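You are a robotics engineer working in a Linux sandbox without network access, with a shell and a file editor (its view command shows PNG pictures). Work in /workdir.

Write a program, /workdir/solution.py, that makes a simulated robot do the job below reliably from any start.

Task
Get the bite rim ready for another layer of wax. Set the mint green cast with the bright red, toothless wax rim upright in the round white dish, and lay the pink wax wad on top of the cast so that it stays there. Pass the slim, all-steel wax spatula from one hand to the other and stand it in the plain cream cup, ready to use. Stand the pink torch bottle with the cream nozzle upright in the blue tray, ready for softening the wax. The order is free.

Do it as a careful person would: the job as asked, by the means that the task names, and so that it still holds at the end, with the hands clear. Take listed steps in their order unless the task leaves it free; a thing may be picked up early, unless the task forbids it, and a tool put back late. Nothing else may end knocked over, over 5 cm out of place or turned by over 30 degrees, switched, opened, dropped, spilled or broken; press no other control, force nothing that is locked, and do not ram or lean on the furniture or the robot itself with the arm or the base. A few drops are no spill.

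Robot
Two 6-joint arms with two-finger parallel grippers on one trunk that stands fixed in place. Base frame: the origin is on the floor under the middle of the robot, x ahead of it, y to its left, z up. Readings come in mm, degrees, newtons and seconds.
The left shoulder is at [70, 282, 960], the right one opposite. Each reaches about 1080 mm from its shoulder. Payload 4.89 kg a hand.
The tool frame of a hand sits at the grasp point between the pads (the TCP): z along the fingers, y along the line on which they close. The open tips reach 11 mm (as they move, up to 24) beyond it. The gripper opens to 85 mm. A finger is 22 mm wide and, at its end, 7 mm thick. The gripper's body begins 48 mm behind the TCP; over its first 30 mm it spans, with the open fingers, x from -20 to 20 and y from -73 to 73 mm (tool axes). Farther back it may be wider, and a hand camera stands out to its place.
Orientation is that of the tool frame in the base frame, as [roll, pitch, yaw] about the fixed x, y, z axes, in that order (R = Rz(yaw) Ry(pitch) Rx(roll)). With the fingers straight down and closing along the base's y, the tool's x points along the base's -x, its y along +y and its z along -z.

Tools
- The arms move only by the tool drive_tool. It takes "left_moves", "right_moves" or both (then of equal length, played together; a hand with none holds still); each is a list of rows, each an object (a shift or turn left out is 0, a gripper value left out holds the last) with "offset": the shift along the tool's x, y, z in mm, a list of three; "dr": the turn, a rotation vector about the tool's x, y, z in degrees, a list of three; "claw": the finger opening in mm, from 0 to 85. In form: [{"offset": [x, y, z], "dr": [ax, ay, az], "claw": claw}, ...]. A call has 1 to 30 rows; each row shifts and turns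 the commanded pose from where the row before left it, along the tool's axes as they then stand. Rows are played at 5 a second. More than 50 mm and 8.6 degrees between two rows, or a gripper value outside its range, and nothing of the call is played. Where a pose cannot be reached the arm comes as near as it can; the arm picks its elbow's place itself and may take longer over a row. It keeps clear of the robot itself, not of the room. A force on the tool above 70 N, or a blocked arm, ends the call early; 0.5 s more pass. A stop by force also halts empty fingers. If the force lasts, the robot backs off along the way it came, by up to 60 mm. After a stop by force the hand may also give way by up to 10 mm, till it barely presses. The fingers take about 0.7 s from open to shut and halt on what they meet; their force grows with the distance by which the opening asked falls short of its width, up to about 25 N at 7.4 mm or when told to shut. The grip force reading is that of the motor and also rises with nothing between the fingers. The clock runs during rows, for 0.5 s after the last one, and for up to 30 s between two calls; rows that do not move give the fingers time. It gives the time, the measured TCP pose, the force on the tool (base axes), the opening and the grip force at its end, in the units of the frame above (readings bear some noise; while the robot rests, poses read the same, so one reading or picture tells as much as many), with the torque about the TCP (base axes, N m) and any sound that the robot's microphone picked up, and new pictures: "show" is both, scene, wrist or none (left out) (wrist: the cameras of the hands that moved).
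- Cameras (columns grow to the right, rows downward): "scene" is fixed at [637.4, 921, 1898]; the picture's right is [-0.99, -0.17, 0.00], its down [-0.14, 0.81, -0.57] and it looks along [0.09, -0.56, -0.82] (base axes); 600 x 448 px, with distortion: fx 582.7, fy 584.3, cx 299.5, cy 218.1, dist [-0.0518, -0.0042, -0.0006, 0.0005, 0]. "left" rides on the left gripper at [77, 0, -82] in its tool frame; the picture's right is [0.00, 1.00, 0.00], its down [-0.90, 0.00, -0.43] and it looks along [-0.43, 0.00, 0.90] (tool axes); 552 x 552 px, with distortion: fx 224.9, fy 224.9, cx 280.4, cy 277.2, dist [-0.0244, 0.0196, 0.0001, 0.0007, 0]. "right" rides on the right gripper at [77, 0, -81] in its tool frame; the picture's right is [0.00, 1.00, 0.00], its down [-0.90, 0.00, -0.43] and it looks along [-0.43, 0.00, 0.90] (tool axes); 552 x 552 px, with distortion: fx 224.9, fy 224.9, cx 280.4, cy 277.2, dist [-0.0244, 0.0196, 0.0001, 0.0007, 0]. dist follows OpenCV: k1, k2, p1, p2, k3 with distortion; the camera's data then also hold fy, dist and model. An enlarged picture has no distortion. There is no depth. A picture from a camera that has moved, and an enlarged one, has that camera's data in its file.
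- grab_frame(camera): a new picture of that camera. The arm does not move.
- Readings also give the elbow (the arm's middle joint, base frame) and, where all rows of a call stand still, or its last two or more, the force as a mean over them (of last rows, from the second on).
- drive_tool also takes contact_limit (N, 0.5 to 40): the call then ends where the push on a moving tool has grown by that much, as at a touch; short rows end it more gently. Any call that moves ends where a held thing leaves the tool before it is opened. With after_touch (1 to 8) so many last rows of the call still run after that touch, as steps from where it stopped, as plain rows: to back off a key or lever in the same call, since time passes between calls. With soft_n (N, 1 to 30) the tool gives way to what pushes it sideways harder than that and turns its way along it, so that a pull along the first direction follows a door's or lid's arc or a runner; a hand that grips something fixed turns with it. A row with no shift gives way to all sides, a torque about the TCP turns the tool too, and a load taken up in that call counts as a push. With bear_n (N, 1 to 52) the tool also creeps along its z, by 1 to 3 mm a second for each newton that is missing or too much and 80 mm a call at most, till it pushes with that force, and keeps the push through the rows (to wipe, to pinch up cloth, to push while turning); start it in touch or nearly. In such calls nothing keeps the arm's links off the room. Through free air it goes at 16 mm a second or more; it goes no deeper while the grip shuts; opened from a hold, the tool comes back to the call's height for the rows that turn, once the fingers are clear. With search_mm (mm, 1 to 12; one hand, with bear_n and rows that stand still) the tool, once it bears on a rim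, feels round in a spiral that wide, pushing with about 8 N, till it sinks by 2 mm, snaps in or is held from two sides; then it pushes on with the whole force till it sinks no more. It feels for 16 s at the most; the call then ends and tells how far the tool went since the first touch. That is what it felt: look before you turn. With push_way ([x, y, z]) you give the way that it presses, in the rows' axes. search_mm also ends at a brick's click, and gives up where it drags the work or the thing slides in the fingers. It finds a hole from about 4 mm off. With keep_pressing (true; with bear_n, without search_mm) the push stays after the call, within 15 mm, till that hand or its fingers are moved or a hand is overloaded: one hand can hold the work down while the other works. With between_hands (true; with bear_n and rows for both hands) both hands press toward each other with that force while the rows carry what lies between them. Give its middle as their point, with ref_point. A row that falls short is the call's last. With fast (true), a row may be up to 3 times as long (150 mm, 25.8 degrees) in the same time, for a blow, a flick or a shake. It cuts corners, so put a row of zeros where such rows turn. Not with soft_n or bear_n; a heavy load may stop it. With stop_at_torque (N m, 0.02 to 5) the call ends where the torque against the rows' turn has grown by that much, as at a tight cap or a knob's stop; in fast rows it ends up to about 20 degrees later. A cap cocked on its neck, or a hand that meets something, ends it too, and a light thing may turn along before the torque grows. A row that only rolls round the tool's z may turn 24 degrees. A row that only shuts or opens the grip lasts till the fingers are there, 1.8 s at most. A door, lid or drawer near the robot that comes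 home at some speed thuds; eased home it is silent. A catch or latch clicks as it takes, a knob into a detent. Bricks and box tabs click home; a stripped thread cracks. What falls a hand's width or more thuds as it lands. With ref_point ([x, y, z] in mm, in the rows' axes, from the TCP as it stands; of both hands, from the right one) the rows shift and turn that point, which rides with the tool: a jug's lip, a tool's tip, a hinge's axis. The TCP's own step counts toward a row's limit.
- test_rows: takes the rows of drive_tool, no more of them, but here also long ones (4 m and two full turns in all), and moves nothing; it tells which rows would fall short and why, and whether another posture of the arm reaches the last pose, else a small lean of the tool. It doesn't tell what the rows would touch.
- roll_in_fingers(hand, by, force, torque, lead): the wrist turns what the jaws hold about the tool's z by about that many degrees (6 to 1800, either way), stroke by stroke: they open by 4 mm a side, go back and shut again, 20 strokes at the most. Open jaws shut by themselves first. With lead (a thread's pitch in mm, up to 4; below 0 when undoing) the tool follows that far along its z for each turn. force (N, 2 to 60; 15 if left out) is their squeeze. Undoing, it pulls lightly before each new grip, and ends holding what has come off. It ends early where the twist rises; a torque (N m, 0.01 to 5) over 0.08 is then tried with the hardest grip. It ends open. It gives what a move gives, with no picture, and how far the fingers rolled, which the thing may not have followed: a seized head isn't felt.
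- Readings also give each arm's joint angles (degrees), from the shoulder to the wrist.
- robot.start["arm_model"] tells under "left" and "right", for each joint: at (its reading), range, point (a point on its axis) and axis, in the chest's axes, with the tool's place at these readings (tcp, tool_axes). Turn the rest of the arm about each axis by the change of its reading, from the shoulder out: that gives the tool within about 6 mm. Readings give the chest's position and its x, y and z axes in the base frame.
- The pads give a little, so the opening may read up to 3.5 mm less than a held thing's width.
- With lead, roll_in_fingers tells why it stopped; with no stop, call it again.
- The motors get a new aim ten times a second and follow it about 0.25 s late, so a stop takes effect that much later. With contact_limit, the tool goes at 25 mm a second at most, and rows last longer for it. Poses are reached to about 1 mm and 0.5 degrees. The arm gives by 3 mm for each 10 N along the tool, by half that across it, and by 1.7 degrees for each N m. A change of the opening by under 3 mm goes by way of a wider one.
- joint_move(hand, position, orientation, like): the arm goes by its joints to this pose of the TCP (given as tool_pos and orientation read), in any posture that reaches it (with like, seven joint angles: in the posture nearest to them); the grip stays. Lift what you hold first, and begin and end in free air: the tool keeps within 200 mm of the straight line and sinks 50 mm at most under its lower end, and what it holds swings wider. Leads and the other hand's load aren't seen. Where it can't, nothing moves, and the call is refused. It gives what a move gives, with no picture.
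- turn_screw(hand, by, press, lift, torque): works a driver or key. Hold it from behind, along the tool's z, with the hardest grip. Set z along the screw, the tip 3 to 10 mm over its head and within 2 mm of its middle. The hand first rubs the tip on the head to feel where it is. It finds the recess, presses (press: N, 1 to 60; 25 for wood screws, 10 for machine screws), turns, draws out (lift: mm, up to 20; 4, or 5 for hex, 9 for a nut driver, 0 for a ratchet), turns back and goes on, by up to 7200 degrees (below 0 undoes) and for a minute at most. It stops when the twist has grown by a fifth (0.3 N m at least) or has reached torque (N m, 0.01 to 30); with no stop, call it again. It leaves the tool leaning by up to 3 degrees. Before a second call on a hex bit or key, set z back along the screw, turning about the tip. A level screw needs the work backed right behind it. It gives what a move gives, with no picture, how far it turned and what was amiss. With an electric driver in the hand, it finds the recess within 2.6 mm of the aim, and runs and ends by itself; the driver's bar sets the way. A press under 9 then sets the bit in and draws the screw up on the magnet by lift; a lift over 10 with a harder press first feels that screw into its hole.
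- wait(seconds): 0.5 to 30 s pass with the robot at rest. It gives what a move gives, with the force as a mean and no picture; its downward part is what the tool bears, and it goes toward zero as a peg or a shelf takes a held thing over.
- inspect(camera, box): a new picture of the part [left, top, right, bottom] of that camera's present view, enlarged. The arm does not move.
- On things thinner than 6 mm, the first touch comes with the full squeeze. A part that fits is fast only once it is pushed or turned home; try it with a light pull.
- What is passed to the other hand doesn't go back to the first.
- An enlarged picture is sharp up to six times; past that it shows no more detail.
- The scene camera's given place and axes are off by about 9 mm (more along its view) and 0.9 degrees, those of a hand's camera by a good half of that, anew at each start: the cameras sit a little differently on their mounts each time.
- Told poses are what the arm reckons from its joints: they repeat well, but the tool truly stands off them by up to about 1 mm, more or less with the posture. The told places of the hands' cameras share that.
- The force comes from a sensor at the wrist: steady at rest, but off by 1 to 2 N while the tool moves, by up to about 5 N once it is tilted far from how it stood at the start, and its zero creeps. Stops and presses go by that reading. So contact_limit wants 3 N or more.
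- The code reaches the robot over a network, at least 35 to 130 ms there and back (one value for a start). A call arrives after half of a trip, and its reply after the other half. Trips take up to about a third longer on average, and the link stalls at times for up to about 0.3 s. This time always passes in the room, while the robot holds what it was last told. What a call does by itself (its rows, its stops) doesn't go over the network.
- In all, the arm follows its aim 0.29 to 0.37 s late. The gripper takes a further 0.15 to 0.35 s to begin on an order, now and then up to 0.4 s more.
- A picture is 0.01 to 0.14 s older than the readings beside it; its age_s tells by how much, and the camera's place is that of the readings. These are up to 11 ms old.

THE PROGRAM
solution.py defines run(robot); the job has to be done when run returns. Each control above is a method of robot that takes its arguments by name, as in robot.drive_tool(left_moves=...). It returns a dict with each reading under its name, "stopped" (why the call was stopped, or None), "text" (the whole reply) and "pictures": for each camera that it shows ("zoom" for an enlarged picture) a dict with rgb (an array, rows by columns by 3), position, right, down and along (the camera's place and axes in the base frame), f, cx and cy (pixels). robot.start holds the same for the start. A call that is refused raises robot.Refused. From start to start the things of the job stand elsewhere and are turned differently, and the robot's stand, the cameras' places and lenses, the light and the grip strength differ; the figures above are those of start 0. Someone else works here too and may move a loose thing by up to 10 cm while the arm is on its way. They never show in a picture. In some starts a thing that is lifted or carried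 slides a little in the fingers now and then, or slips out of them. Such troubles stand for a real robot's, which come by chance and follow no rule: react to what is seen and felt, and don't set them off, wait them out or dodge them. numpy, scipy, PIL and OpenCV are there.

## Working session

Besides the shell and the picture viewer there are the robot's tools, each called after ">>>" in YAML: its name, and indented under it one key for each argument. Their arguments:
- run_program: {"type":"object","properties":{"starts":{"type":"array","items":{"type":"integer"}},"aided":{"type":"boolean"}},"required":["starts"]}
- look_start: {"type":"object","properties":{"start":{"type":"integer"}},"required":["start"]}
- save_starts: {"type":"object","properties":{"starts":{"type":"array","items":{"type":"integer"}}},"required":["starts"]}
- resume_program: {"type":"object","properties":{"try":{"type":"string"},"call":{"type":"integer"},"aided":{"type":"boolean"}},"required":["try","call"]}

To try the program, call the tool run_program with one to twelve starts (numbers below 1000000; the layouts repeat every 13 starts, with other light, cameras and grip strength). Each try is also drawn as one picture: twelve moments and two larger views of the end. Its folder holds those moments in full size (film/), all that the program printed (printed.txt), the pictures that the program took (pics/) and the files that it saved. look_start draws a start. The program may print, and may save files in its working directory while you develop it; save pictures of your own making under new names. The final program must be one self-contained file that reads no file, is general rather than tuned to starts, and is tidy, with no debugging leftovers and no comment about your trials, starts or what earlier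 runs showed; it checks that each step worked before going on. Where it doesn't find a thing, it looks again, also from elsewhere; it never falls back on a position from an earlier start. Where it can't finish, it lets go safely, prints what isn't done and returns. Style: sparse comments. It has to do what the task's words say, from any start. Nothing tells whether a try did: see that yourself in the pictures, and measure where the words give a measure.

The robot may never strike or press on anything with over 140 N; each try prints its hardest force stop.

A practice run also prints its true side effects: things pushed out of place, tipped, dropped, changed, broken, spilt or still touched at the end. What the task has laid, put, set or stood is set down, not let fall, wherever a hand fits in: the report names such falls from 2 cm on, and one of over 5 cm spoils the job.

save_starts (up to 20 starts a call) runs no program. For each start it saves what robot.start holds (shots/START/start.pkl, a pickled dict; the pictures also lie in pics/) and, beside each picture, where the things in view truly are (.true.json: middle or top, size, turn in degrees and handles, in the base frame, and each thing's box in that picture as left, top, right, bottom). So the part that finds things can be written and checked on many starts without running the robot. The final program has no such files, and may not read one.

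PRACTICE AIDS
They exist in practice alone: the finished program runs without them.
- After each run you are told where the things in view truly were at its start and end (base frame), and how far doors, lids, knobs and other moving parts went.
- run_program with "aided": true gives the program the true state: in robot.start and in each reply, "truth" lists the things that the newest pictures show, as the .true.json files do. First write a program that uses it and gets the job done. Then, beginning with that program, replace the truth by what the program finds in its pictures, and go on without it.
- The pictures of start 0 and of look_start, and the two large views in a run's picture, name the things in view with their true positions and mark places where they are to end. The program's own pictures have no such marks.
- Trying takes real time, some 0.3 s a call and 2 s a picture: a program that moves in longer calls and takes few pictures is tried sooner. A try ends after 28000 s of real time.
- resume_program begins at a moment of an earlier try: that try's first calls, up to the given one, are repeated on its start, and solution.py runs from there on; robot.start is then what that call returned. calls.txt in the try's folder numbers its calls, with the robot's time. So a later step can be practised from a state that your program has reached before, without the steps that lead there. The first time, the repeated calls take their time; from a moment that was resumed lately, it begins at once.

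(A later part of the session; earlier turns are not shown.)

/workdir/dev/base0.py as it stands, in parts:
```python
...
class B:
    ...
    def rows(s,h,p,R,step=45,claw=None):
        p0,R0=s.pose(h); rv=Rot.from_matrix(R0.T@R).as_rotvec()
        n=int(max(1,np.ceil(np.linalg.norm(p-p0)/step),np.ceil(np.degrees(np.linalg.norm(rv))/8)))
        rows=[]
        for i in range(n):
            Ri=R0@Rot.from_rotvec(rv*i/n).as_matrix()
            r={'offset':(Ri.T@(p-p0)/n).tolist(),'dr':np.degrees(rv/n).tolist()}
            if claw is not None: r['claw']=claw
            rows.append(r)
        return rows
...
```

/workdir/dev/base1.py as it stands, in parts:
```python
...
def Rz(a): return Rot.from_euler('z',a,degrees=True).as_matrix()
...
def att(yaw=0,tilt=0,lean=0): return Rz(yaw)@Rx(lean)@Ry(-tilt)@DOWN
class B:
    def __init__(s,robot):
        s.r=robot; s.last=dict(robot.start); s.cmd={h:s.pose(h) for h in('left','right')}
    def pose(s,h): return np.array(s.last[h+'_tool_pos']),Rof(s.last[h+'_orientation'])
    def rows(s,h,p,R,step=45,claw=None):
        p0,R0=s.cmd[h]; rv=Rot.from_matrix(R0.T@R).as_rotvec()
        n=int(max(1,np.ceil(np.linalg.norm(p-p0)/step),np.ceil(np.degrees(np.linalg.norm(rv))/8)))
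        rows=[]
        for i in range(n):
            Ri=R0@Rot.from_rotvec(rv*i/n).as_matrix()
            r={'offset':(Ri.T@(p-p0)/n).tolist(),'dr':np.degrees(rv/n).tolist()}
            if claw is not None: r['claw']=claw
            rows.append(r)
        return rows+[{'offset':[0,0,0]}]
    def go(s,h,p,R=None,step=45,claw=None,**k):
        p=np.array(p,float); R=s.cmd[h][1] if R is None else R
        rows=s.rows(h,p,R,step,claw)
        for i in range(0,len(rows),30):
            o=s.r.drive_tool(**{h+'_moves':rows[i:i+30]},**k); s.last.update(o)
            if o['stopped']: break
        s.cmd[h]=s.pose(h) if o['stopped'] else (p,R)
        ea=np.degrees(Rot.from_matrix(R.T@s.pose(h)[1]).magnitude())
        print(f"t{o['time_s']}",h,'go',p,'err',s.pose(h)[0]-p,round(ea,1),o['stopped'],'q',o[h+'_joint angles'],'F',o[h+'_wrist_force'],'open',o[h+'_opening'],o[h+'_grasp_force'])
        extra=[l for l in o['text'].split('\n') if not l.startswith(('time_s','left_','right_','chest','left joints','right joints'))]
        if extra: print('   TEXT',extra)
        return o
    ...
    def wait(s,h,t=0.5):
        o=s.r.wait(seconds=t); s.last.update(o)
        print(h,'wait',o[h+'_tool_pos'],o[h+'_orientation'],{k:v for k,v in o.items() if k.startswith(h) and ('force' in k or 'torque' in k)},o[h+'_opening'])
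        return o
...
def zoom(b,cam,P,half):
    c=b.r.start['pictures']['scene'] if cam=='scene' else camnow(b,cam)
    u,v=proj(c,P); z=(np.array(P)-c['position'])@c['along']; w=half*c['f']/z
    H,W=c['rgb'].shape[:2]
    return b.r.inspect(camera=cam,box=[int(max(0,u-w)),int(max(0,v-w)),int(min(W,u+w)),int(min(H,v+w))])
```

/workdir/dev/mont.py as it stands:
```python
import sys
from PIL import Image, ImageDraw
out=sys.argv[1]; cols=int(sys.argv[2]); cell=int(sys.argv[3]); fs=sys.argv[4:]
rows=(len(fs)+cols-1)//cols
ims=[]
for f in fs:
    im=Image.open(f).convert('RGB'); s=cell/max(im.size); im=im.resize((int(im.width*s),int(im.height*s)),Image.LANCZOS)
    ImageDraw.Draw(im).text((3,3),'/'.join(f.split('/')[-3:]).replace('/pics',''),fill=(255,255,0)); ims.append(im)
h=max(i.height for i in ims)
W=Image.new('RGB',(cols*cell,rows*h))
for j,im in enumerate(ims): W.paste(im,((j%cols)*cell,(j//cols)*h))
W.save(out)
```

>>> run_program:
  starts: [0]

```text
start 0: the program ran to its end; ended at 106 s after 71 calls; force stops 0; side effects: none; picture: runs/003_start0/film.png
truly, at the start (base frame, mm): mint cast with wax rim middle [892.0, 110.0, 766.0], turned 91.0 degrees; white plastic dish middle [738.0, -51.0, 758.0], turned 146.0 degrees; steel wax spatula middle [934.0, -54.0, 754.0], turned -98.0 degrees; instrument cup middle [932.0, 310.0, 798.0], turned -179.0 degrees; alcohol torch bottle middle [770.0, -180.0, 807.0], turned -90.0 degrees; finished tray top [778.0, 438.0, 754.0], turned -95.0 degrees; pink wax wad middle [626.0, -101.0, 760.0], turned -95.0 degrees; torch head middle [770.0, -181.0, 828.0], turned -90.0 degrees
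truly, at the end (base frame, mm): mint cast with wax rim middle [892.0, 110.0, 766.0], turned 91.0 degrees; white plastic dish middle [738.0, -51.0, 758.0], turned 146.0 degrees; steel wax spatula middle [934.0, -54.0, 754.0], turned -98.0 degrees; instrument cup middle [932.0, 310.0, 798.0], turned -179.0 degrees; alcohol torch bottle middle [770.0, -180.0, 807.0], turned -90.0 degrees; finished tray top [778.0, 438.0, 754.0], turned -95.0 degrees; pink wax wad middle [626.0, -101.0, 760.0], turned -95.0 degrees; torch head middle [770.0, -181.0, 828.0], turned -90.0 degrees; blue job tray middle [778.0, 438.0, 765.0], turned -95.0 degrees; white note middle [1041.0, -138.0, 1012.0], turned -90.0 degrees; beige note middle [1043.0, 153.0, 1012.0], turned -90.0 degrees; red wax strip middle [1002.0, -159.0, 753.0], turned -90.0 degrees; cream note middle [1035.0, 72.0, 1012.0], turned -90.0 degrees; oilcloth mat middle [984.0, 30.0, 750.0], turned -90.0 degrees; yellow note middle [1042.0, 268.0, 1027.0], turned -90.0 degrees; wick holder middle [1015.0, -19.0, 777.0], turned -90.0 degrees
truly, parts that move: tooth case lid turns from 0 (shut) to 150 (open) degrees: -0 at the start, -0 to -0 on the way, -0 at the end; tooth case lid turns from 0 (shut) to 150 (open) degrees: -0 at the start, -0 to -0 on the way, -0 at the end; tooth case lid turns from 0 (shut) to 150 (open) degrees: -0 at the start, -0 to -0 on the way, -0 at the end; tooth case lid turns from 0 (shut) to 150 (open) degrees: -0 at the start, -0 to -0 on the way, -0 at the end
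] F [0.7, -0.4, -0.5] open 85.3 0.1
t73.8 left go [862. 162. 850.] err [ 0.9 -0.3  1.8] 0.5 None q [2.6, 48.8, 0.0, 70.9, 134.4, 68.9, -54.6] F [0.2, -0.5, -0.3] open 85.3 0.0
t75.5 left go [872.  144.6 950. ] err [0.1 0.1 2. ] 0.5 None q [3.9, 44.8, 0.0, 62.6, 122.4, 69.3, -53.3] F [0.3, -1.0, -0.9] open 85.3 0.1
t78.0 left go [905.7 147.6 950. ] err [-1.4 -0.4  1.6] 0.6 None q [2.7, 72.0, 0.0, 4.4, 69.1, 66.1, -108.7] F [0.4, -0.2, -1.0] open 85.3 0.0
t79.2 left go [912.5 166.4 880. ] err [-0.1 -0.1  1.8] 0.5 None q [1.5, 69.6, 0.0, 19.4, 81.1, 66.2, -110.0] F [0.1, 0.0, -0.4] open 85.3 0.0
t81.1 left go [905.7 147.6 950. ] err [-0.9 -0.2  1.6] 0.6 None q [2.7, 72.7, 0.0, 2.8, 68.3, 66.1, -108.7] F [0.6, -0.4, -0.9] open 85.3 0.0
t85.5 left go [892. 110. 950.] err [-0.4 -0.5  1.7] 0.5 None q [13.7, 57.4, 0.0, 34.4, 99.6, 96.8, 43.1] F [-0.7, 0.2, -0.5] open 85.3 0.1
t87.6 left go [892. 110. 900.] err [ 0.3 -0.2  1.8] 0.3 None q [14.5, 65.3, 0.0, 24.7, 91.2, 99.9, 84.3] F [-0.1, 0.2, 0.4] open 85.3 0.0
t89.6 left go [930. 110. 950.] err [-16.2   0.7 -17.9] 27.4 None q [12.4, 73.0, 0.0, 4.6, 80.2, 93.7, 39.3] F [-0.2, -0.7, -0.3] open 85.3 0.2
   TEXT ['left hand out of reach, approached as far as the arm can: row 6 (row 6: joint 3 at its end (1 is at the shoulder); short by 5.0 mm and 4.0 degrees)']
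t91.1 left go [950. 110. 860.] err [-13.3  14.7 -16.8] 27.5 None q [11.3, 77.7, 0.0, 8.1, 88.5, 93.6, 38.3] F [-0.3, -0.1, -0.3] open 85.3 0.1
t94.1 left go [ 700.  300. 1050.] err [ -83.2 -130.1  -31.9] 27.5 None q [13.0, 15.4, 0.0, 91.7, 109.8, 93.7, 40.1] F [-0.5, -0.2, 0.1] open 85.3 0.0
t96.2 right go [ 596. -101.  950.] err [ 1.2 -0.3 -0.2] 0.4 None q [24.1, 18.4, 0.0, 119.2, 175.2, 104.9, 18.8] F [-1.6, -1.1, 1.3] open 84.8 0.0
t97.9 right go [ 596. -101.  810.] err [ 1.1 -0.1 -0.8] 0.3 None q [24.1, 37.1, 0.0, 121.6, 196.3, 104.9, 18.8] F [-1.7, -0.9, 1.4] open 84.8 0.0
t99.6 right go [ 596. -101.  950.] err [ 1.4 -0.2 -0.1] 0.4 None q [24.1, 18.4, 0.0, 119.1, 175.0, 104.9, 18.8] F [-1.3, -0.7, 0.9] open 84.8 0.2
t102.5 right go [ 620.8 -130.5  950. ] err [ 1.2 -0.6  0.2] 0.6 None q [0.1, 17.8, 0.0, 110.6, 136.6, 50.6, -77.6] F [-1.4, 0.8, -1.6] open 84.8 0.0
t104.2 right go [ 620.8 -130.5  810. ] err [ 1.6 -0.2 -0.1] 0.5 None q [0.2, 33.3, 0.0, 115.3, 156.8, 50.6, -77.4] F [-1.4, 0.5, -1.8] open 84.8 0.0
t106.0 right go [ 620.8 -130.5  950. ] err [ 1.2 -0.1  0. ] 0.5 None q [0.2, 17.8, 0.0, 110.6, 136.7, 50.7, -77.4] F [-1.2, 0.7, -1.9] open 84.8 0.1
```

```bash
cd /workdir; R=runs/003_start0; head -52 $R/printed.txt | cut -c1-230; python3 dev/mont.py pics/a.png 4 480 $R/pics/*zoom*.png
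```

```text
t3.7 left go [ 560.  250. 1000.] err [-0.4  0.1  0.6] 0.1 None q [-21.1, 10.3, 0.0, 112.8, 85.4, 32.3, -132.4] F [1.3, 1.2, -1.0] open 85.3 0.0
left wait [559.5, 250.1, 1000.7] [-179.7, 65.0, 90.4] {'left_wrist_force': [1.5, 1.6, -1.3], 'left_mean force': [1.49, 1.26, -1.33], 'left_ft_torque': [-0.1, 0.1, -0.05], 'left_grasp_force': 0.0} 85.3
t6.3 right go [ 560. -100. 1000.] err [-0.4 -0.3  0.2] 0.2 None q [19.5, 14.7, 0.0, 94.5, 109.3, 90.0, 19.7] F [0.3, -0.2, 0.2] open 85.3 0.0
right wait [559.7, -100.3, 1000.0] [179.9, 0.1, 179.8] {'right_wrist_force': [-0.1, 0.0, 0.1], 'right_mean force': [-0.09, -0.01, 0.02], 'right_ft_torque': [0.0, -0.01, 0.0], 'right_grasp_force': 0.2} 85.3
t10.7 right go [ 560. -100. 1000.] err [-0.2 -0.3  0.1] 0.0 None q [19.6, 14.7, 0.0, 94.5, 109.2, 90.0, 109.5] F [0.0, 0.2, -0.1] open 85.3 0.0
right claw 40 39.5 0.1 [0.3, 0.3, 0.3] 12.3 [559.7, -100.3, 1000.1] None
right claw 6 5.2 0.1 [-0.1, 0.2, 0.1] 13.8 [559.7, -100.3, 1000.1] None
t17.6 left go [ 560.  350. 1050.] err [-0.3 -0.2  0.5] 0.3 None q [-7.4, 0.6, 0.0, 103.1, 104.0, 90.0, -7.4] F [-0.4, -0.1, -0.3] open 85.3 0.0
t20.9 right go [640.  60. 900.] err [0.  0.1 0.9] 0.1 None q [29.4, 40.4, 0.0, 70.7, 111.0, 90.1, 29.5] F [0.0, -0.2, 0.2] open 5.2 0.0
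right claw 0 0.0 18.6 [-0.5, 0.4, 0.1] 22.2 [640.0, 60.1, 901.0] None
t23.6 right go [640.  60. 785.] err [0.4 0.2 0.9] 0.2 None q [29.4, 47.9, 0.0, 75.8, 123.6, 90.1, 29.6] F [-0.2, 0.1, 0.4] open 0.0 17.8
t25.8 right go [640.  60. 755.] err [ 0.3  0.3 19.6] 0.2 stopped in row 8 (right hand): the force on the tool changed by as much as was asked; the commanded pose now lies on the row's line, as far along as the tool got q [29.4, 48
   TEXT ["stopped in row 8 (right hand): the force on the tool changed by as much as was asked; the commanded pose now lies on the row's line, as far along as the tool got"]
right wait [640.3, 60.3, 774.6] [-179.9, 0.1, 179.8] {'right_wrist_force': [-0.8, 0.1, 0.9], 'right_mean force': [-0.35, 0.0, 0.77], 'right_ft_torque': [-0.02, -0.11, 0.01], 'right_grasp_force': 18.2} 0.0
t27.9 right go [640.  60. 790.] err [0.2 0.3 0.4] 0.1 None q [29.4, 47.5, 0.0, 75.8, 123.3, 90.1, 29.6] F [0.0, 0.1, -0.2] open 0.0 18.3
right wait [640.1, 60.3, 790.2] [-179.9, 0.1, 179.8] {'right_wrist_force': [0.1, 0.1, 0.1], 'right_mean force': [0.0, -0.04, 0.04], 'right_ft_torque': [-0.01, 0.01, -0.01], 'right_grasp_force': 18.4} 0.0
right claw 20 20.0 0.0 [0.0, 0.0, 0.3] 30.5 [640.1, 60.3, 790.2] None
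t31.6 right go [640.  60. 785.] err [ 0.1  0.1 -0.1] 0.0 None q [29.4, 47.9, 0.0, 75.9, 123.8, 90.1, 29.6] F [-0.3, 0.3, 0.5] open 20.0 0.0
t33.6 right go [640.  60. 755.] err [ 0.2  0.1 20. ] 0.0 stopped in row 7 (right hand): the force on the tool changed by as much as was asked; the commanded pose now lies on the row's line, as far along as the tool got q [29.4, 48
   TEXT ["stopped in row 7 (right hand): the force on the tool changed by as much as was asked; the commanded pose now lies on the row's line, as far along as the tool got"]
right wait [640.2, 60.1, 775.0] [-179.9, 0.1, 179.8] {'right_wrist_force': [-0.3, 0.1, 0.8], 'right_mean force': [-0.23, 0.07, 0.85], 'right_ft_torque': [0.0, -0.04, 0.0], 'right_grasp_force': 0.0} 20.0
t35.8 right go [640.  60. 790.] err [0.  0.2 0.3] 0.1 None q [29.4, 47.5, 0.0, 75.8, 123.3, 90.1, 29.6] F [-0.1, 0.1, 0.4] open 20.0 0.0
right wait [639.9, 60.2, 790.1] [-179.9, 0.1, 179.8] {'right_wrist_force': [0.0, 0.2, 0.3], 'right_mean force': [-0.08, 0.11, 0.13], 'right_ft_torque': [-0.02, 0.0, -0.01], 'right_grasp_force': 0.0} 20.0
right claw 40 40.0 0.0 [-0.2, 0.0, 0.1] 38.1 [639.9, 60.2, 790.2] None
t39.2 right go [640.  60. 785.] err [-0.1  0.   0. ] 0.0 None q [29.4, 47.9, 0.0, 75.9, 123.8, 90.1, 29.6] F [0.0, 0.2, 0.4] open 40.0 0.0
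t41.4 right go [640.  60. 755.] err [-0.1  0.3 18.4] 0.1 stopped in row 8 (right hand): the force on the tool changed by as much as was asked; the commanded pose now lies on the row's line, as far along as the tool got q [29.4, 48
   TEXT ["stopped in row 8 (right hand): the force on the tool changed by as much as was asked; the commanded pose now lies on the row's line, as far along as the tool got"]
right wait [639.8, 60.3, 773.4] [-179.9, 0.1, 179.8] {'right_wrist_force': [0.1, -0.4, 0.5], 'right_mean force': [0.16, -0.25, 0.44], 'right_ft_torque': [0.05, 0.02, 0.0], 'right_grasp_force': 0.0} 40.0
t43.5 right go [640.  60. 790.] err [-0.1 -1.   0. ] 0.0 None q [29.3, 47.4, 0.0, 76.0, 123.4, 90.1, 29.5] F [-0.1, -0.2, -0.1] open 40.0 0.2
right wait [639.8, 59.0, 789.9] [-179.9, 0.1, 179.8] {'right_wrist_force': [0.1, -0.2, -0.1], 'right_mean force': [0.06, -0.19, 0.21], 'right_ft_torque': [0.03, 0.01, -0.02], 'right_grasp_force': 0.1} 40.0
right claw 60 60.1 0.1 [0.3, -0.1, 0.2] 46.0 [639.8, 59.0, 789.9] None
t47.1 right go [640.  60. 785.] err [-0.2 -0.9 -0.2] 0.1 None q [29.3, 47.8, 0.0, 76.1, 123.9, 90.1, 29.5] F [-0.1, -0.3, 0.5] open 60.1 0.0
t49.7 right go [640.  60. 755.] err [-0.2 -0.8 14.8] 0.0 stopped in row 10 (right hand): the force on the tool changed by as much as was asked; the commanded pose now lies on the row's line, as far along as the tool got q [29.3, 4
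   TEXT ["stopped in row 10 (right hand): the force on the tool changed by as much as was asked; the commanded pose now lies on the row's line, as far along as the tool got"]
right wait [639.8, 59.2, 769.8] [-179.9, 0.1, 179.8] {'right_wrist_force': [-0.2, -0.5, 1.7], 'right_mean force': [-0.26, -0.47, 1.39], 'right_ft_torque': [0.07, -0.03, 0.0], 'right_grasp_force': 0.1} 60.1
t51.9 right go [640.  60. 790.] err [-0.2  0.   0. ] 0.0 None q [29.4, 47.5, 0.0, 75.9, 123.4, 90.1, 29.6] F [0.1, -0.3, 0.3] open 60.1 0.0
right wait [639.7, 60.0, 789.8] [-179.9, 0.1, 179.8] {'right_wrist_force': [-0.1, -0.2, 0.3], 'right_mean force': [-0.04, -0.11, 0.33], 'right_ft_torque': [0.02, -0.01, 0.0], 'right_grasp_force': 0.0} 60.1
right claw 85 84.8 0.0 [0.0, 0.0, 0.0] 54.2 [639.7, 60.0, 789.8] None
t55.3 right go [640.  60. 785.] err [-0.3  0.  -0.5] 0.1 None q [29.4, 47.9, 0.0, 76.0, 123.9, 90.1, 29.6] F [-0.2, 0.0, 0.6] open 84.8 0.0
t58.6 right go [640.  60. 755.] err [-0.5 -0.1  7. ] 0.1 stopped in row 14 (right hand): the force on the tool changed by as much as was asked; the commanded pose now lies on the row's line, as far along as the tool got q [29.4, 4
   TEXT ["stopped in row 14 (right hand): the force on the tool changed by as much as was asked; the commanded pose now lies on the row's line, as far along as the tool got"]
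right wait [639.5, 60.0, 762.0] [-179.9, 0.1, 179.8] {'right_wrist_force': [-0.1, -0.3, 0.8], 'right_mean force': [-0.18, -0.07, 0.74], 'right_ft_torque': [0.04, 0.01, -0.01], 'right_grasp_force': 0.0} 84.8
t60.7 right go [640.  60. 790.] err [0.9 0.4 0.3] 0.1 None q [29.4, 47.6, 0.0, 75.6, 123.2, 90.1, 29.6] F [0.1, 0.2, 0.1] open 84.8 0.1
right wait [640.8, 60.4, 790.1] [-179.9, 0.1, 179.8] {'right_wrist_force': [-0.1, -0.4, 0.5], 'right_mean force': [-0.21, -0.12, 0.17], 'right_ft_torque': [0.07, -0.01, -0.01], 'right_grasp_force': 0.1} 84.8
t64.1 right go [ 640. -100. 1050.] err [ 1.  -0.3 -0.7] 0.1 None q [17.2, 22.4, 0.0, 76.6, 99.1, 90.1, 17.4] F [-0.2, -0.1, 0.0] open 84.8 0.2
t66.8 left go [852. 110. 950.] err [ 0.  -0.6  1.8] 0.2 None q [14.1, 42.7, 0.0, 68.7, 135.7, 96.0, 12.7] F [-0.8, -0.1, 0.0] open 85.3 0.0
t68.3 left go [832. 110. 850.] err [ 0.9 -0.6  1.7] 0.1 None q [14.5, 47.0, 0.0, 77.1, 148.6, 96.2, 13.0] F [-0.8, 0.2, 0.3] open 85.3 0.1
t69.8 left go [852. 110. 950.] err [-0.1 -0.5  1.6] 0.3 None q [14.1, 42.7, 0.0, 68.9, 136.1, 96.0, 12.7] F [-1.3, -0.6, -0.6] open 85.3 0.0
t72.3 left go [872.  144.6 950. ] err [ 0.6 -0.3  1.6] 0.4 None q [3.9, 44.9, 0.0, 62.4, 122.3, 69.3, -53.4] F [0.7, -0.4, -0.5] open 85.3 0.1
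t73.8 left go [862. 162. 850.] err [ 0.9 -0.3  1.8] 0.5 None q [2.6, 48.8, 0.0, 70.9, 134.4, 68.9, -54.6] F [0.2, -0.5, -0.3] open 85.3 0.0
t75.5 left go [872.  144.6 950. ] err [0.1 0.1 2. ] 0.5 None q [3.9, 44.8, 0.0, 62.6, 122.4, 69.3, -53.3] F [0.3, -1.0, -0.9] open 85.3 0.1
t78.0 left go [905.7 147.6 950. ] err [-1.4 -0.4  1.6] 0.6 None q [2.7, 72.0, 0.0, 4.4, 69.1, 66.1, -108.7] F [0.4, -0.2, -1.0] open 85.3 0.0
```

View /workdir/pics/a.png

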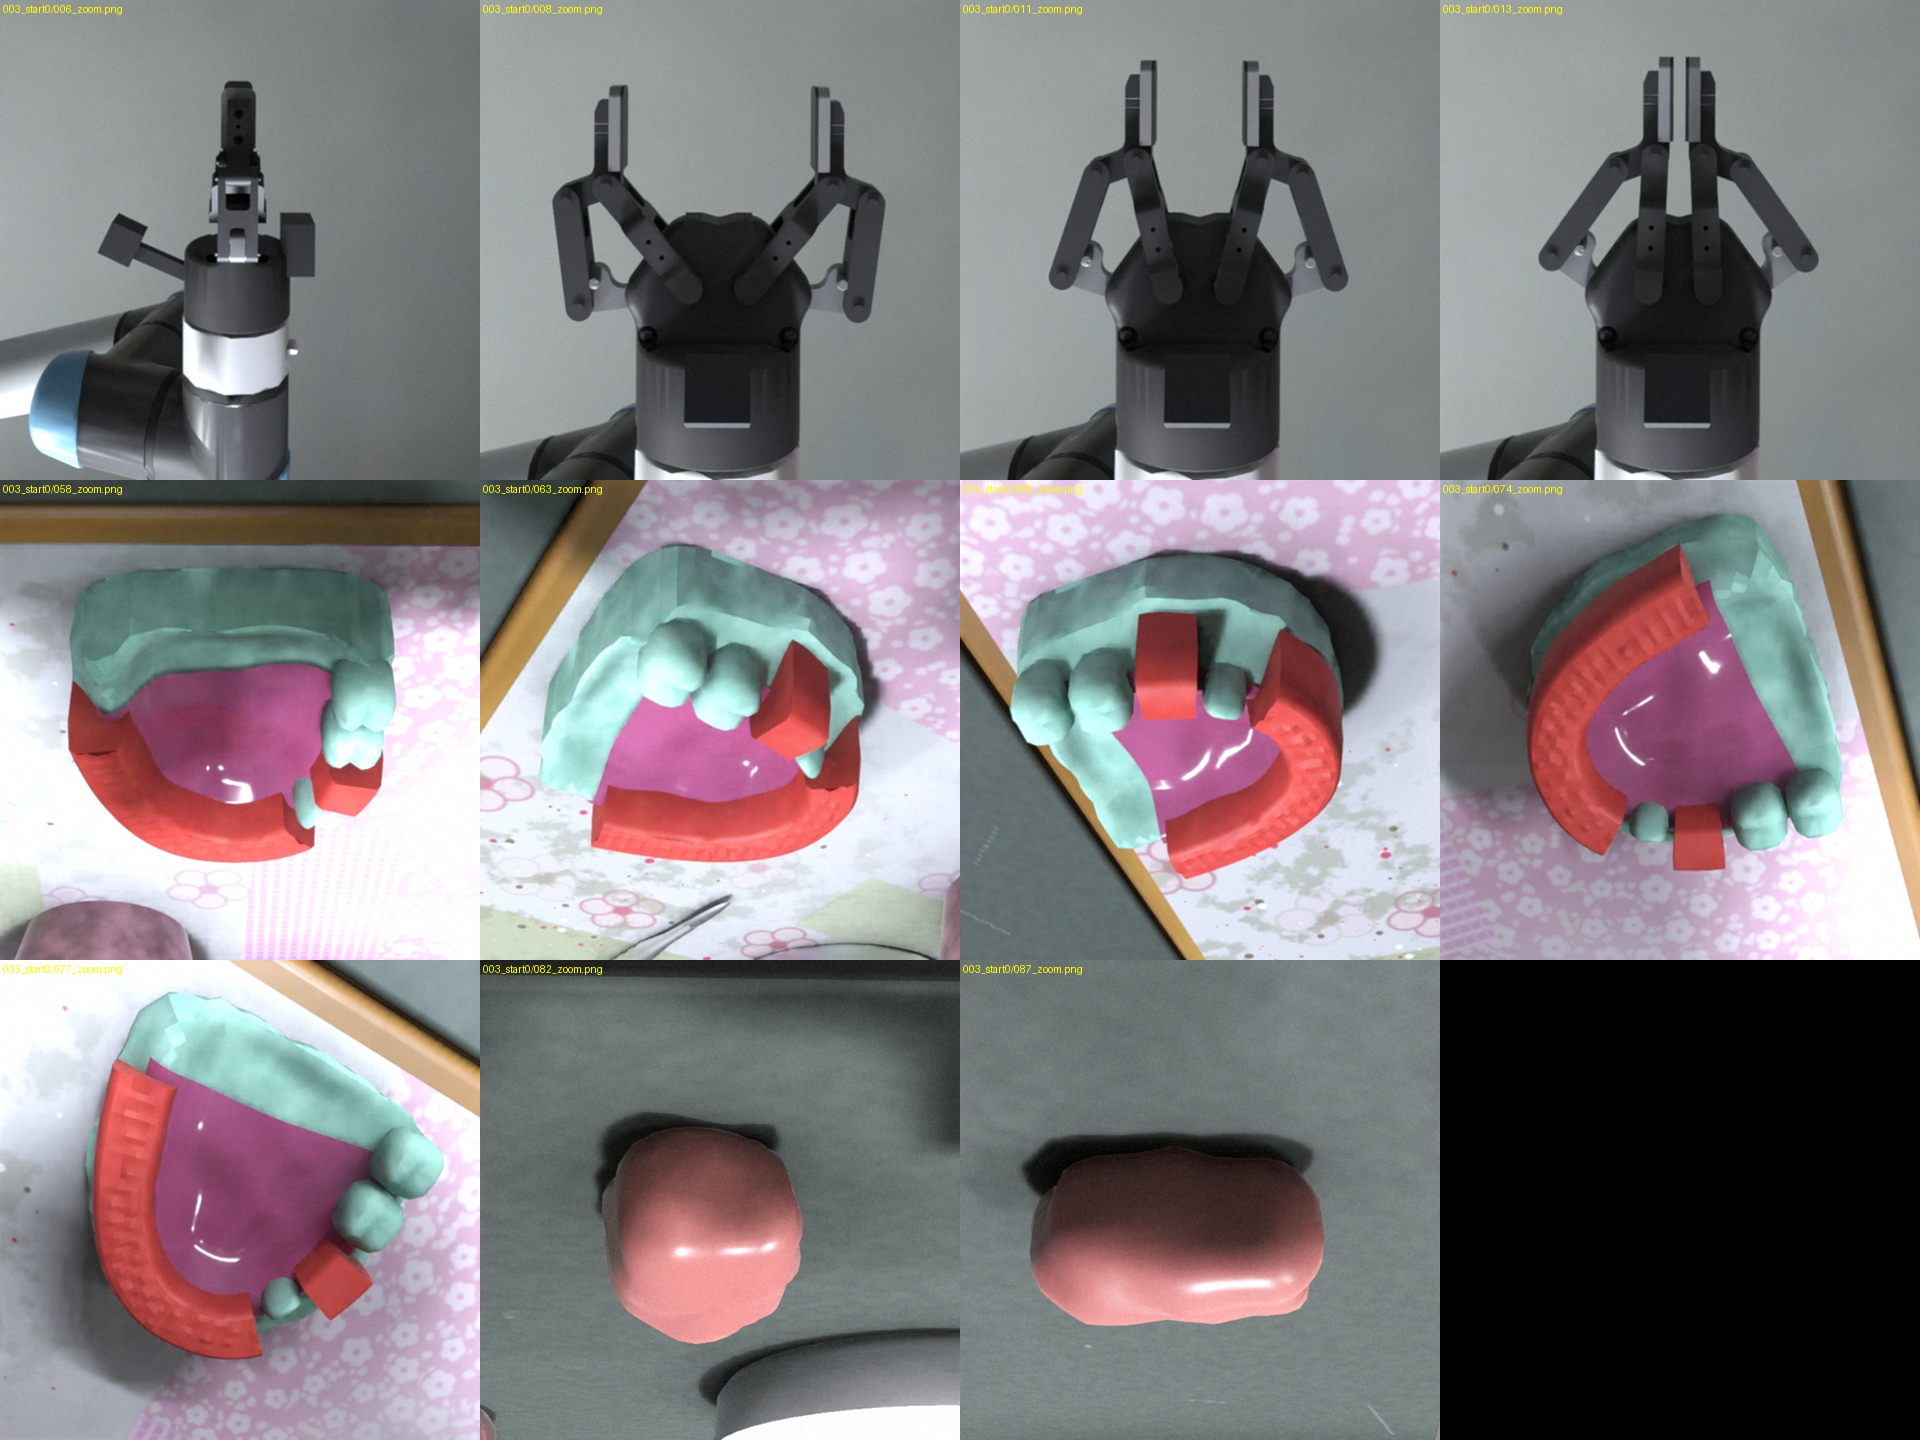

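```bash
cd /workdir; cat dev/base1.py > solution.py; cat >> solution.py <<'EOF'
def st(tag,o):
    for k,p in o['pictures'].items():
        im=p['rgb']; print(tag,o.get('time_s'),k,im.shape,im.reshape(-1,3).mean(0),'sat',round((im.min(2)>250).mean(),3),p['f'],p['cx'],p['cy'])
def run(robot):
    b=B(robot)
    st('start',robot.start)
    b.go('left',[860,110,900],att(0,0))
    for i in range(4): st('z',zoom(b,'left',[892,110,766],50))
    robot.wait(seconds=3)
    st('z after wait',zoom(b,'left',[892,110,766],50))
    st('z table',zoom(b,'left',[770,110,766],40))
    st('z table',zoom(b,'left',[770,110,766],40))
    st('z',zoom(b,'left',[892,110,766],50))
    st('full',robot.grab_frame(camera='left'))
    st('full',robot.grab_frame(camera='left'))
    st('z',zoom(b,'left',[892,110,766],50))
    st('zfull',robot.inspect(camera='left',box=[0,0,552,552]))
    st('zwide',robot.inspect(camera='left',box=[0,50,552,330]))
    st('zout',robot.inspect(camera='left',box=[400,50,552,330]))
EOF
```

```text
(no output)
```

>>> run_program:
  starts: [0,11]

```text
start 0: the program ran to its end; ended at 8 s after 16 calls; force stops 0; side effects: none; picture: runs/004_start0/film.png
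truly, at the start (base frame, mm): mint cast with wax rim middle [892.0, 110.0, 766.0], turned 91.0 degrees; white plastic dish middle [738.0, -51.0, 758.0], turned 146.0 degrees; steel wax spatula middle [934.0, -54.0, 754.0], turned -98.0 degrees; instrument cup middle [932.0, 310.0, 798.0], turned -179.0 degrees; alcohol torch bottle middle [770.0, -180.0, 807.0], turned -90.0 degrees; finished tray top [778.0, 438.0, 754.0], turned -95.0 degrees; pink wax wad middle [626.0, -101.0, 760.0], turned -95.0 degrees; torch head middle [770.0, -181.0, 828.0], turned -90.0 degrees
truly, at the end (base frame, mm): mint cast with wax rim middle [892.0, 110.0, 766.0], turned 91.0 degrees; white plastic dish middle [738.0, -51.0, 758.0], turned 146.0 degrees; steel wax spatula middle [934.0, -54.0, 754.0], turned -98.0 degrees; instrument cup middle [932.0, 310.0, 798.0], turned -179.0 degrees; alcohol torch bottle middle [770.0, -180.0, 807.0], turned -90.0 degrees; finished tray top [778.0, 438.0, 754.0], turned -95.0 degrees; pink wax wad middle [626.0, -101.0, 760.0], turned -95.0 degrees; grinding bur middle [1015.0, 67.0, 786.0], turned 149.0 degrees; grinding bur middle [1011.0, 69.0, 789.0], turned -70.0 degrees; grinding bur middle [1019.0, 73.0, 781.0], turned 179.0 degrees; grinding bur middle [1016.0, 80.0, 785.0], turned -25.0 degrees; grinding bur middle [1024.0, 65.0, 782.0], turned 172.0 degrees; grinding bur middle [1018.0, 76.0, 784.0], turned -40.0 degrees; grinding bur middle [1020.0, 88.0, 782.0], turned 1.0 degrees; oilcloth mat middle [984.0, 30.0, 750.0], turned -90.0 degrees; grinding bur middle [1023.0, 80.0, 782.0], turned -14.0 degrees
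truly, parts that move: tooth case lid turns from 0 (shut) to 150 (open) degrees: -0 at the start, -0 to -0 on the way, -0 at the end; tooth case lid turns from 0 (shut) to 150 (open) degrees: -0 at the start, -0 to -0 on the way, -0 at the end; tooth case lid turns from 0 (shut) to 150 (open) degrees: -0 at the start, -0 to -0 on the way, -0 at the end
start 0.0 scene (448, 600, 3) [110.5  97.9  90.2] sat 0.0 582.7 299.5 218.1
start 0.0 right (552, 552, 3) [104.3 102.   99.7] sat 0.009 224.9 280.4 277.2
start 0.0 left (552, 552, 3) [103.6 106.2 104.3] sat 0.009 224.9 280.4 277.2
t3.2 left go [860. 110. 900.] err [ 0.  -0.2 -0.8] 0.1 None q [12.2, 57.6, 0.0, 39.3, 96.7, 90.0, 12.2] F [0.4, 0.2, 0.0] open 85.3 0.1
z None zoom (552, 552, 3) [139.6 122.1 129.4] sat 0.0 1317.7 269.7 247.6
z None zoom (552, 552, 3) [129.  112.7 119.5] sat 0.0 1317.7 269.7 247.6
z None zoom (552, 552, 3) [115.6 100.9 107. ] sat 0.0 1317.7 269.7 247.6
z None zoom (552, 552, 3) [123.5 107.9 114.4] sat 0.0 1317.7 269.7 247.6
z after wait None zoom (552, 552, 3) [129.4 113.1 119.9] sat 0.0 1317.7 269.7 247.6
z table None zoom (552, 552, 3) [122.8 135.7 137.9] sat 0.0 1291.0 270.3 1001.9
z table None zoom (552, 552, 3) [114.5 126.7 128.8] sat 0.0 1291.0 270.3 1001.9
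z None zoom (552, 552, 3) [117.8 102.8 109.1] sat 0.0 1317.7 269.7 247.6
full None left (552, 552, 3) [129.2 127.9 128.3] sat 0.054 224.9 280.4 277.2
full None left (552, 552, 3) [113.5 112.2 113.1] sat 0.028 224.9 280.4 277.2
z None zoom (552, 552, 3) [125.2 109.4 116.1] sat 0.0 1317.7 269.7 247.6
zfull None zoom (552, 552, 3) [114.9 113.6 114.6] sat 0.028 226.5 280.6 277.0
zwide None zoom (552, 552, 3) [114.5 113.3 114.3] sat 0.025 226.9 280.6 281.5
zout None zoom (552, 552, 3) [101.7 101.3  98.4] sat 0.0 443.7 1.2 447.2

start 11: the program ran to its end; ended at 8 s after 16 calls; force stops 1, the hardest at 70 N; side effects: note was pushed out of place; note was dropped, not set down; picture: runs/004_start11/film.png
truly, at the start (base frame, mm): mint cast with wax rim middle [781.0, 163.0, 766.0], turned -110.0 degrees; white plastic dish middle [632.0, -6.0, 758.0], turned 120.0 degrees; steel wax spatula middle [777.0, -126.0, 754.0], turned 94.0 degrees; instrument cup middle [794.0, 308.0, 798.0], turned -116.0 degrees; alcohol torch bottle middle [620.0, -230.0, 807.0], turned -90.0 degrees; finished tray top [591.0, 214.0, 754.0], turned 114.0 degrees; pink wax wad middle [477.0, -81.0, 760.0], turned 159.0 degrees; torch head middle [620.0, -231.0, 828.0], turned -90.0 degrees; blue job tray middle [591.0, 214.0, 765.0], turned 114.0 degrees; yellow note middle [892.0, 218.0, 1027.0], turned -90.0 degrees; white note middle [891.0, -187.0, 1012.0], turned -90.0 degrees; beige note middle [893.0, 103.0, 1012.0], turned -90.0 degrees; cream note middle [885.0, 22.0, 1012.0], turned -90.0 degrees; black phone middle [913.0, 370.0, 829.0], turned -46.0 degrees
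truly, at the end (base frame, mm): mint cast with wax rim middle [781.0, 163.0, 766.0], turned -110.0 degrees; white plastic dish middle [632.0, -6.0, 758.0], turned 120.0 degrees; steel wax spatula middle [777.0, -126.0, 754.0], turned 94.0 degrees; instrument cup middle [794.0, 308.0, 798.0], turned -116.0 degrees; alcohol torch bottle middle [620.0, -230.0, 807.0], turned -90.0 degrees; finished tray top [591.0, 214.0, 754.0], turned 114.0 degrees; pink wax wad middle [477.0, -81.0, 760.0], turned 159.0 degrees; cream note middle [885.0, 22.0, 1012.0], turned -90.0 degrees; tooth case lid middle [900.0, 92.0, 780.0], turned to -0.0 degrees (shut 0.0, open 150.0); tooth case lid middle [924.0, 75.0, 796.0], turned to -0.0 degrees (shut 0.0, open 150.0); tooth case lid middle [948.0, 91.0, 811.0], turned to -0.0 degrees (shut 0.0, open 150.0); tooth case middle [900.0, 92.0, 773.0], turned -86.0 degrees; tooth case middle [948.0, 91.0, 803.0], turned -95.0 degrees; tooth case middle [924.0, 75.0, 788.0], turned -91.0 degrees; grinding bur middle [870.0, 38.0, 782.0], turned 1.0 degrees; grinding bur middle [866.0, 30.0, 785.0], turned -25.0 degrees
truly, parts that move: tooth case lid turns from 0 (shut) to 150 (open) degrees: -0 at the start, -0 to -0 on the way, -0 at the end; tooth case lid turns from 0 (shut) to 150 (open) degrees: -0 at the start, -0 to -0 on the way, -0 at the end; tooth case lid turns from 0 (shut) to 150 (open) degrees: -0 at the start, -0 to -0 on the way, -0 at the end
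start 0.0 scene (448, 600, 3) [67.  57.8 50.6] sat 0.0 456.8 299.5 218.1
start 0.0 right (552, 552, 3) [116.4 108.5 102.4] sat 0.02 224.9 280.4 277.2
start 0.0 left (552, 552, 3) [103.8 104.9 104.5] sat 0.009 224.9 280.4 277.2
t2.7 left go [860. 110. 900.] err [-18.8   9.8  11.4] 0.4 stopped in row 10 (left hand): the force on the tool passed its limit at 70 N (the readings are from after the stop); the commanded pose is now the measured one q [11.9, 53.2, 0.0, 45.7, 98.7, 90.3, 12.0] F [0.2, 0.5, 0.4] open 85.2 0.3
   TEXT ['stops so far: 1, the hardest at 70 N', 'stopped in row 10 (left hand): the force on the tool passed its limit at 70 N (the readings are from after the stop); the commanded pose is now the measured one']
z None zoom (552, 552, 3) [150.2 126.2 144. ] sat 0.0 1439.1 336.4 187.3
z None zoom (552, 552, 3) [152.2 132.  125.8] sat 0.0 1439.1 336.4 187.3
z None zoom (552, 552, 3) [150.2 125.2 129. ] sat 0.0 1439.1 336.4 187.3
z None zoom (552, 552, 3) [152.5 127.7 137.7] sat 0.0 1439.1 336.4 187.3
z after wait None zoom (552, 552, 3) [149.  124.9 134.8] sat 0.0 1439.1 336.4 187.3
z table None zoom (552, 552, 3) [225.3 214.5 231.5] sat 0.029 1410.0 351.7 923.8
z table None zoom (552, 552, 3) [233.3 222.5 236.7] sat 0.112 1410.0 351.7 923.8
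z None zoom (552, 552, 3) [148.1 124.1 134. ] sat 0.0 1439.1 336.4 187.3
full None left (552, 552, 3) [124.1 115.5 114. ] sat 0.013 224.9 280.4 277.2
full None left (552, 552, 3) [114.  105.7 104.9] sat 0.002 224.9 280.4 277.2
z None zoom (552, 552, 3) [152.  127.4 137.5] sat 0.0 1439.1 336.4 187.3
zfull None zoom (552, 552, 3) [113.2 105.  104.3] sat 0.002 226.5 280.6 277.0
zwide None zoom (552, 552, 3) [121.8 113.1 111.9] sat 0.019 226.9 280.6 281.5
zout None zoom (552, 552, 3) [145.8 125.9 113.3] sat 0.003 443.7 1.2 447.2
```

```bash
cd /workdir; python3 - <<'EOF'
s=open('dev/base1.py').read()
s=s.replace("p0,R0=s.cmd[h]; rv","p0,R0=s.pose(h); rv").replace("        print(f\"t{o['time_s']}\"","        if VERB or o['stopped'] or ea>2 or np.linalg.norm(s.pose(h)[0]-p)>3: print(f\"t{o['time_s']}\"")
s=s.replace("class B:","VERB=True\nclass B:")
open('dev/base1.py','w').write(s)
EOF
cat dev/base1.py > solution.py; cat >> solution.py <<'EOF'
VERB=False
def run(robot):
    b=B(robot)
    T={t['name']:t for t in robot.start['truth']}
    off=np.array(T['alcohol torch bottle']['centre'])-[770,-180,807]
    data={'truth':T,'off':off,'pics':{}}
    def keep(k,o):
        data['pics'][k]=o['pictures']['zoom']
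        for t in o.get('truth',[]): T[t['name']]=t
    full=lambda h: robot.inspect(camera=h,box=[0,0,552,552])
    for h,y,py in(('right',-140,-430),('left',250,430)):
        b.go(h,[570,y,1060],att(0,0)); keep(h+'0',full(h))
        b.go(h,[620,y,1060],att(0,20)); keep(h+'1',full(h))
        b.go(h,[520,py,1060],att(0,0))
    for h,py in(('left',430),('right',-430)):
        aim=np.array([930,30,751])+off
        for i,(yaw,dz) in enumerate(((-40,0),(0,-30),(40,0))[::1 if h=='left' else -1]):
            p=aim+Rz(yaw)@[-110,0,200+dz]
            b.go(h,p,att(yaw,15)); keep(f'{h}c{i}',zoom(b,h,aim-[20,0,0],170))
        b.go(h,[520,py,1060],att(0,0))
    pickle.dump(data,open('survey.pkl','wb'))
EOF
```

```text
(no output)
```

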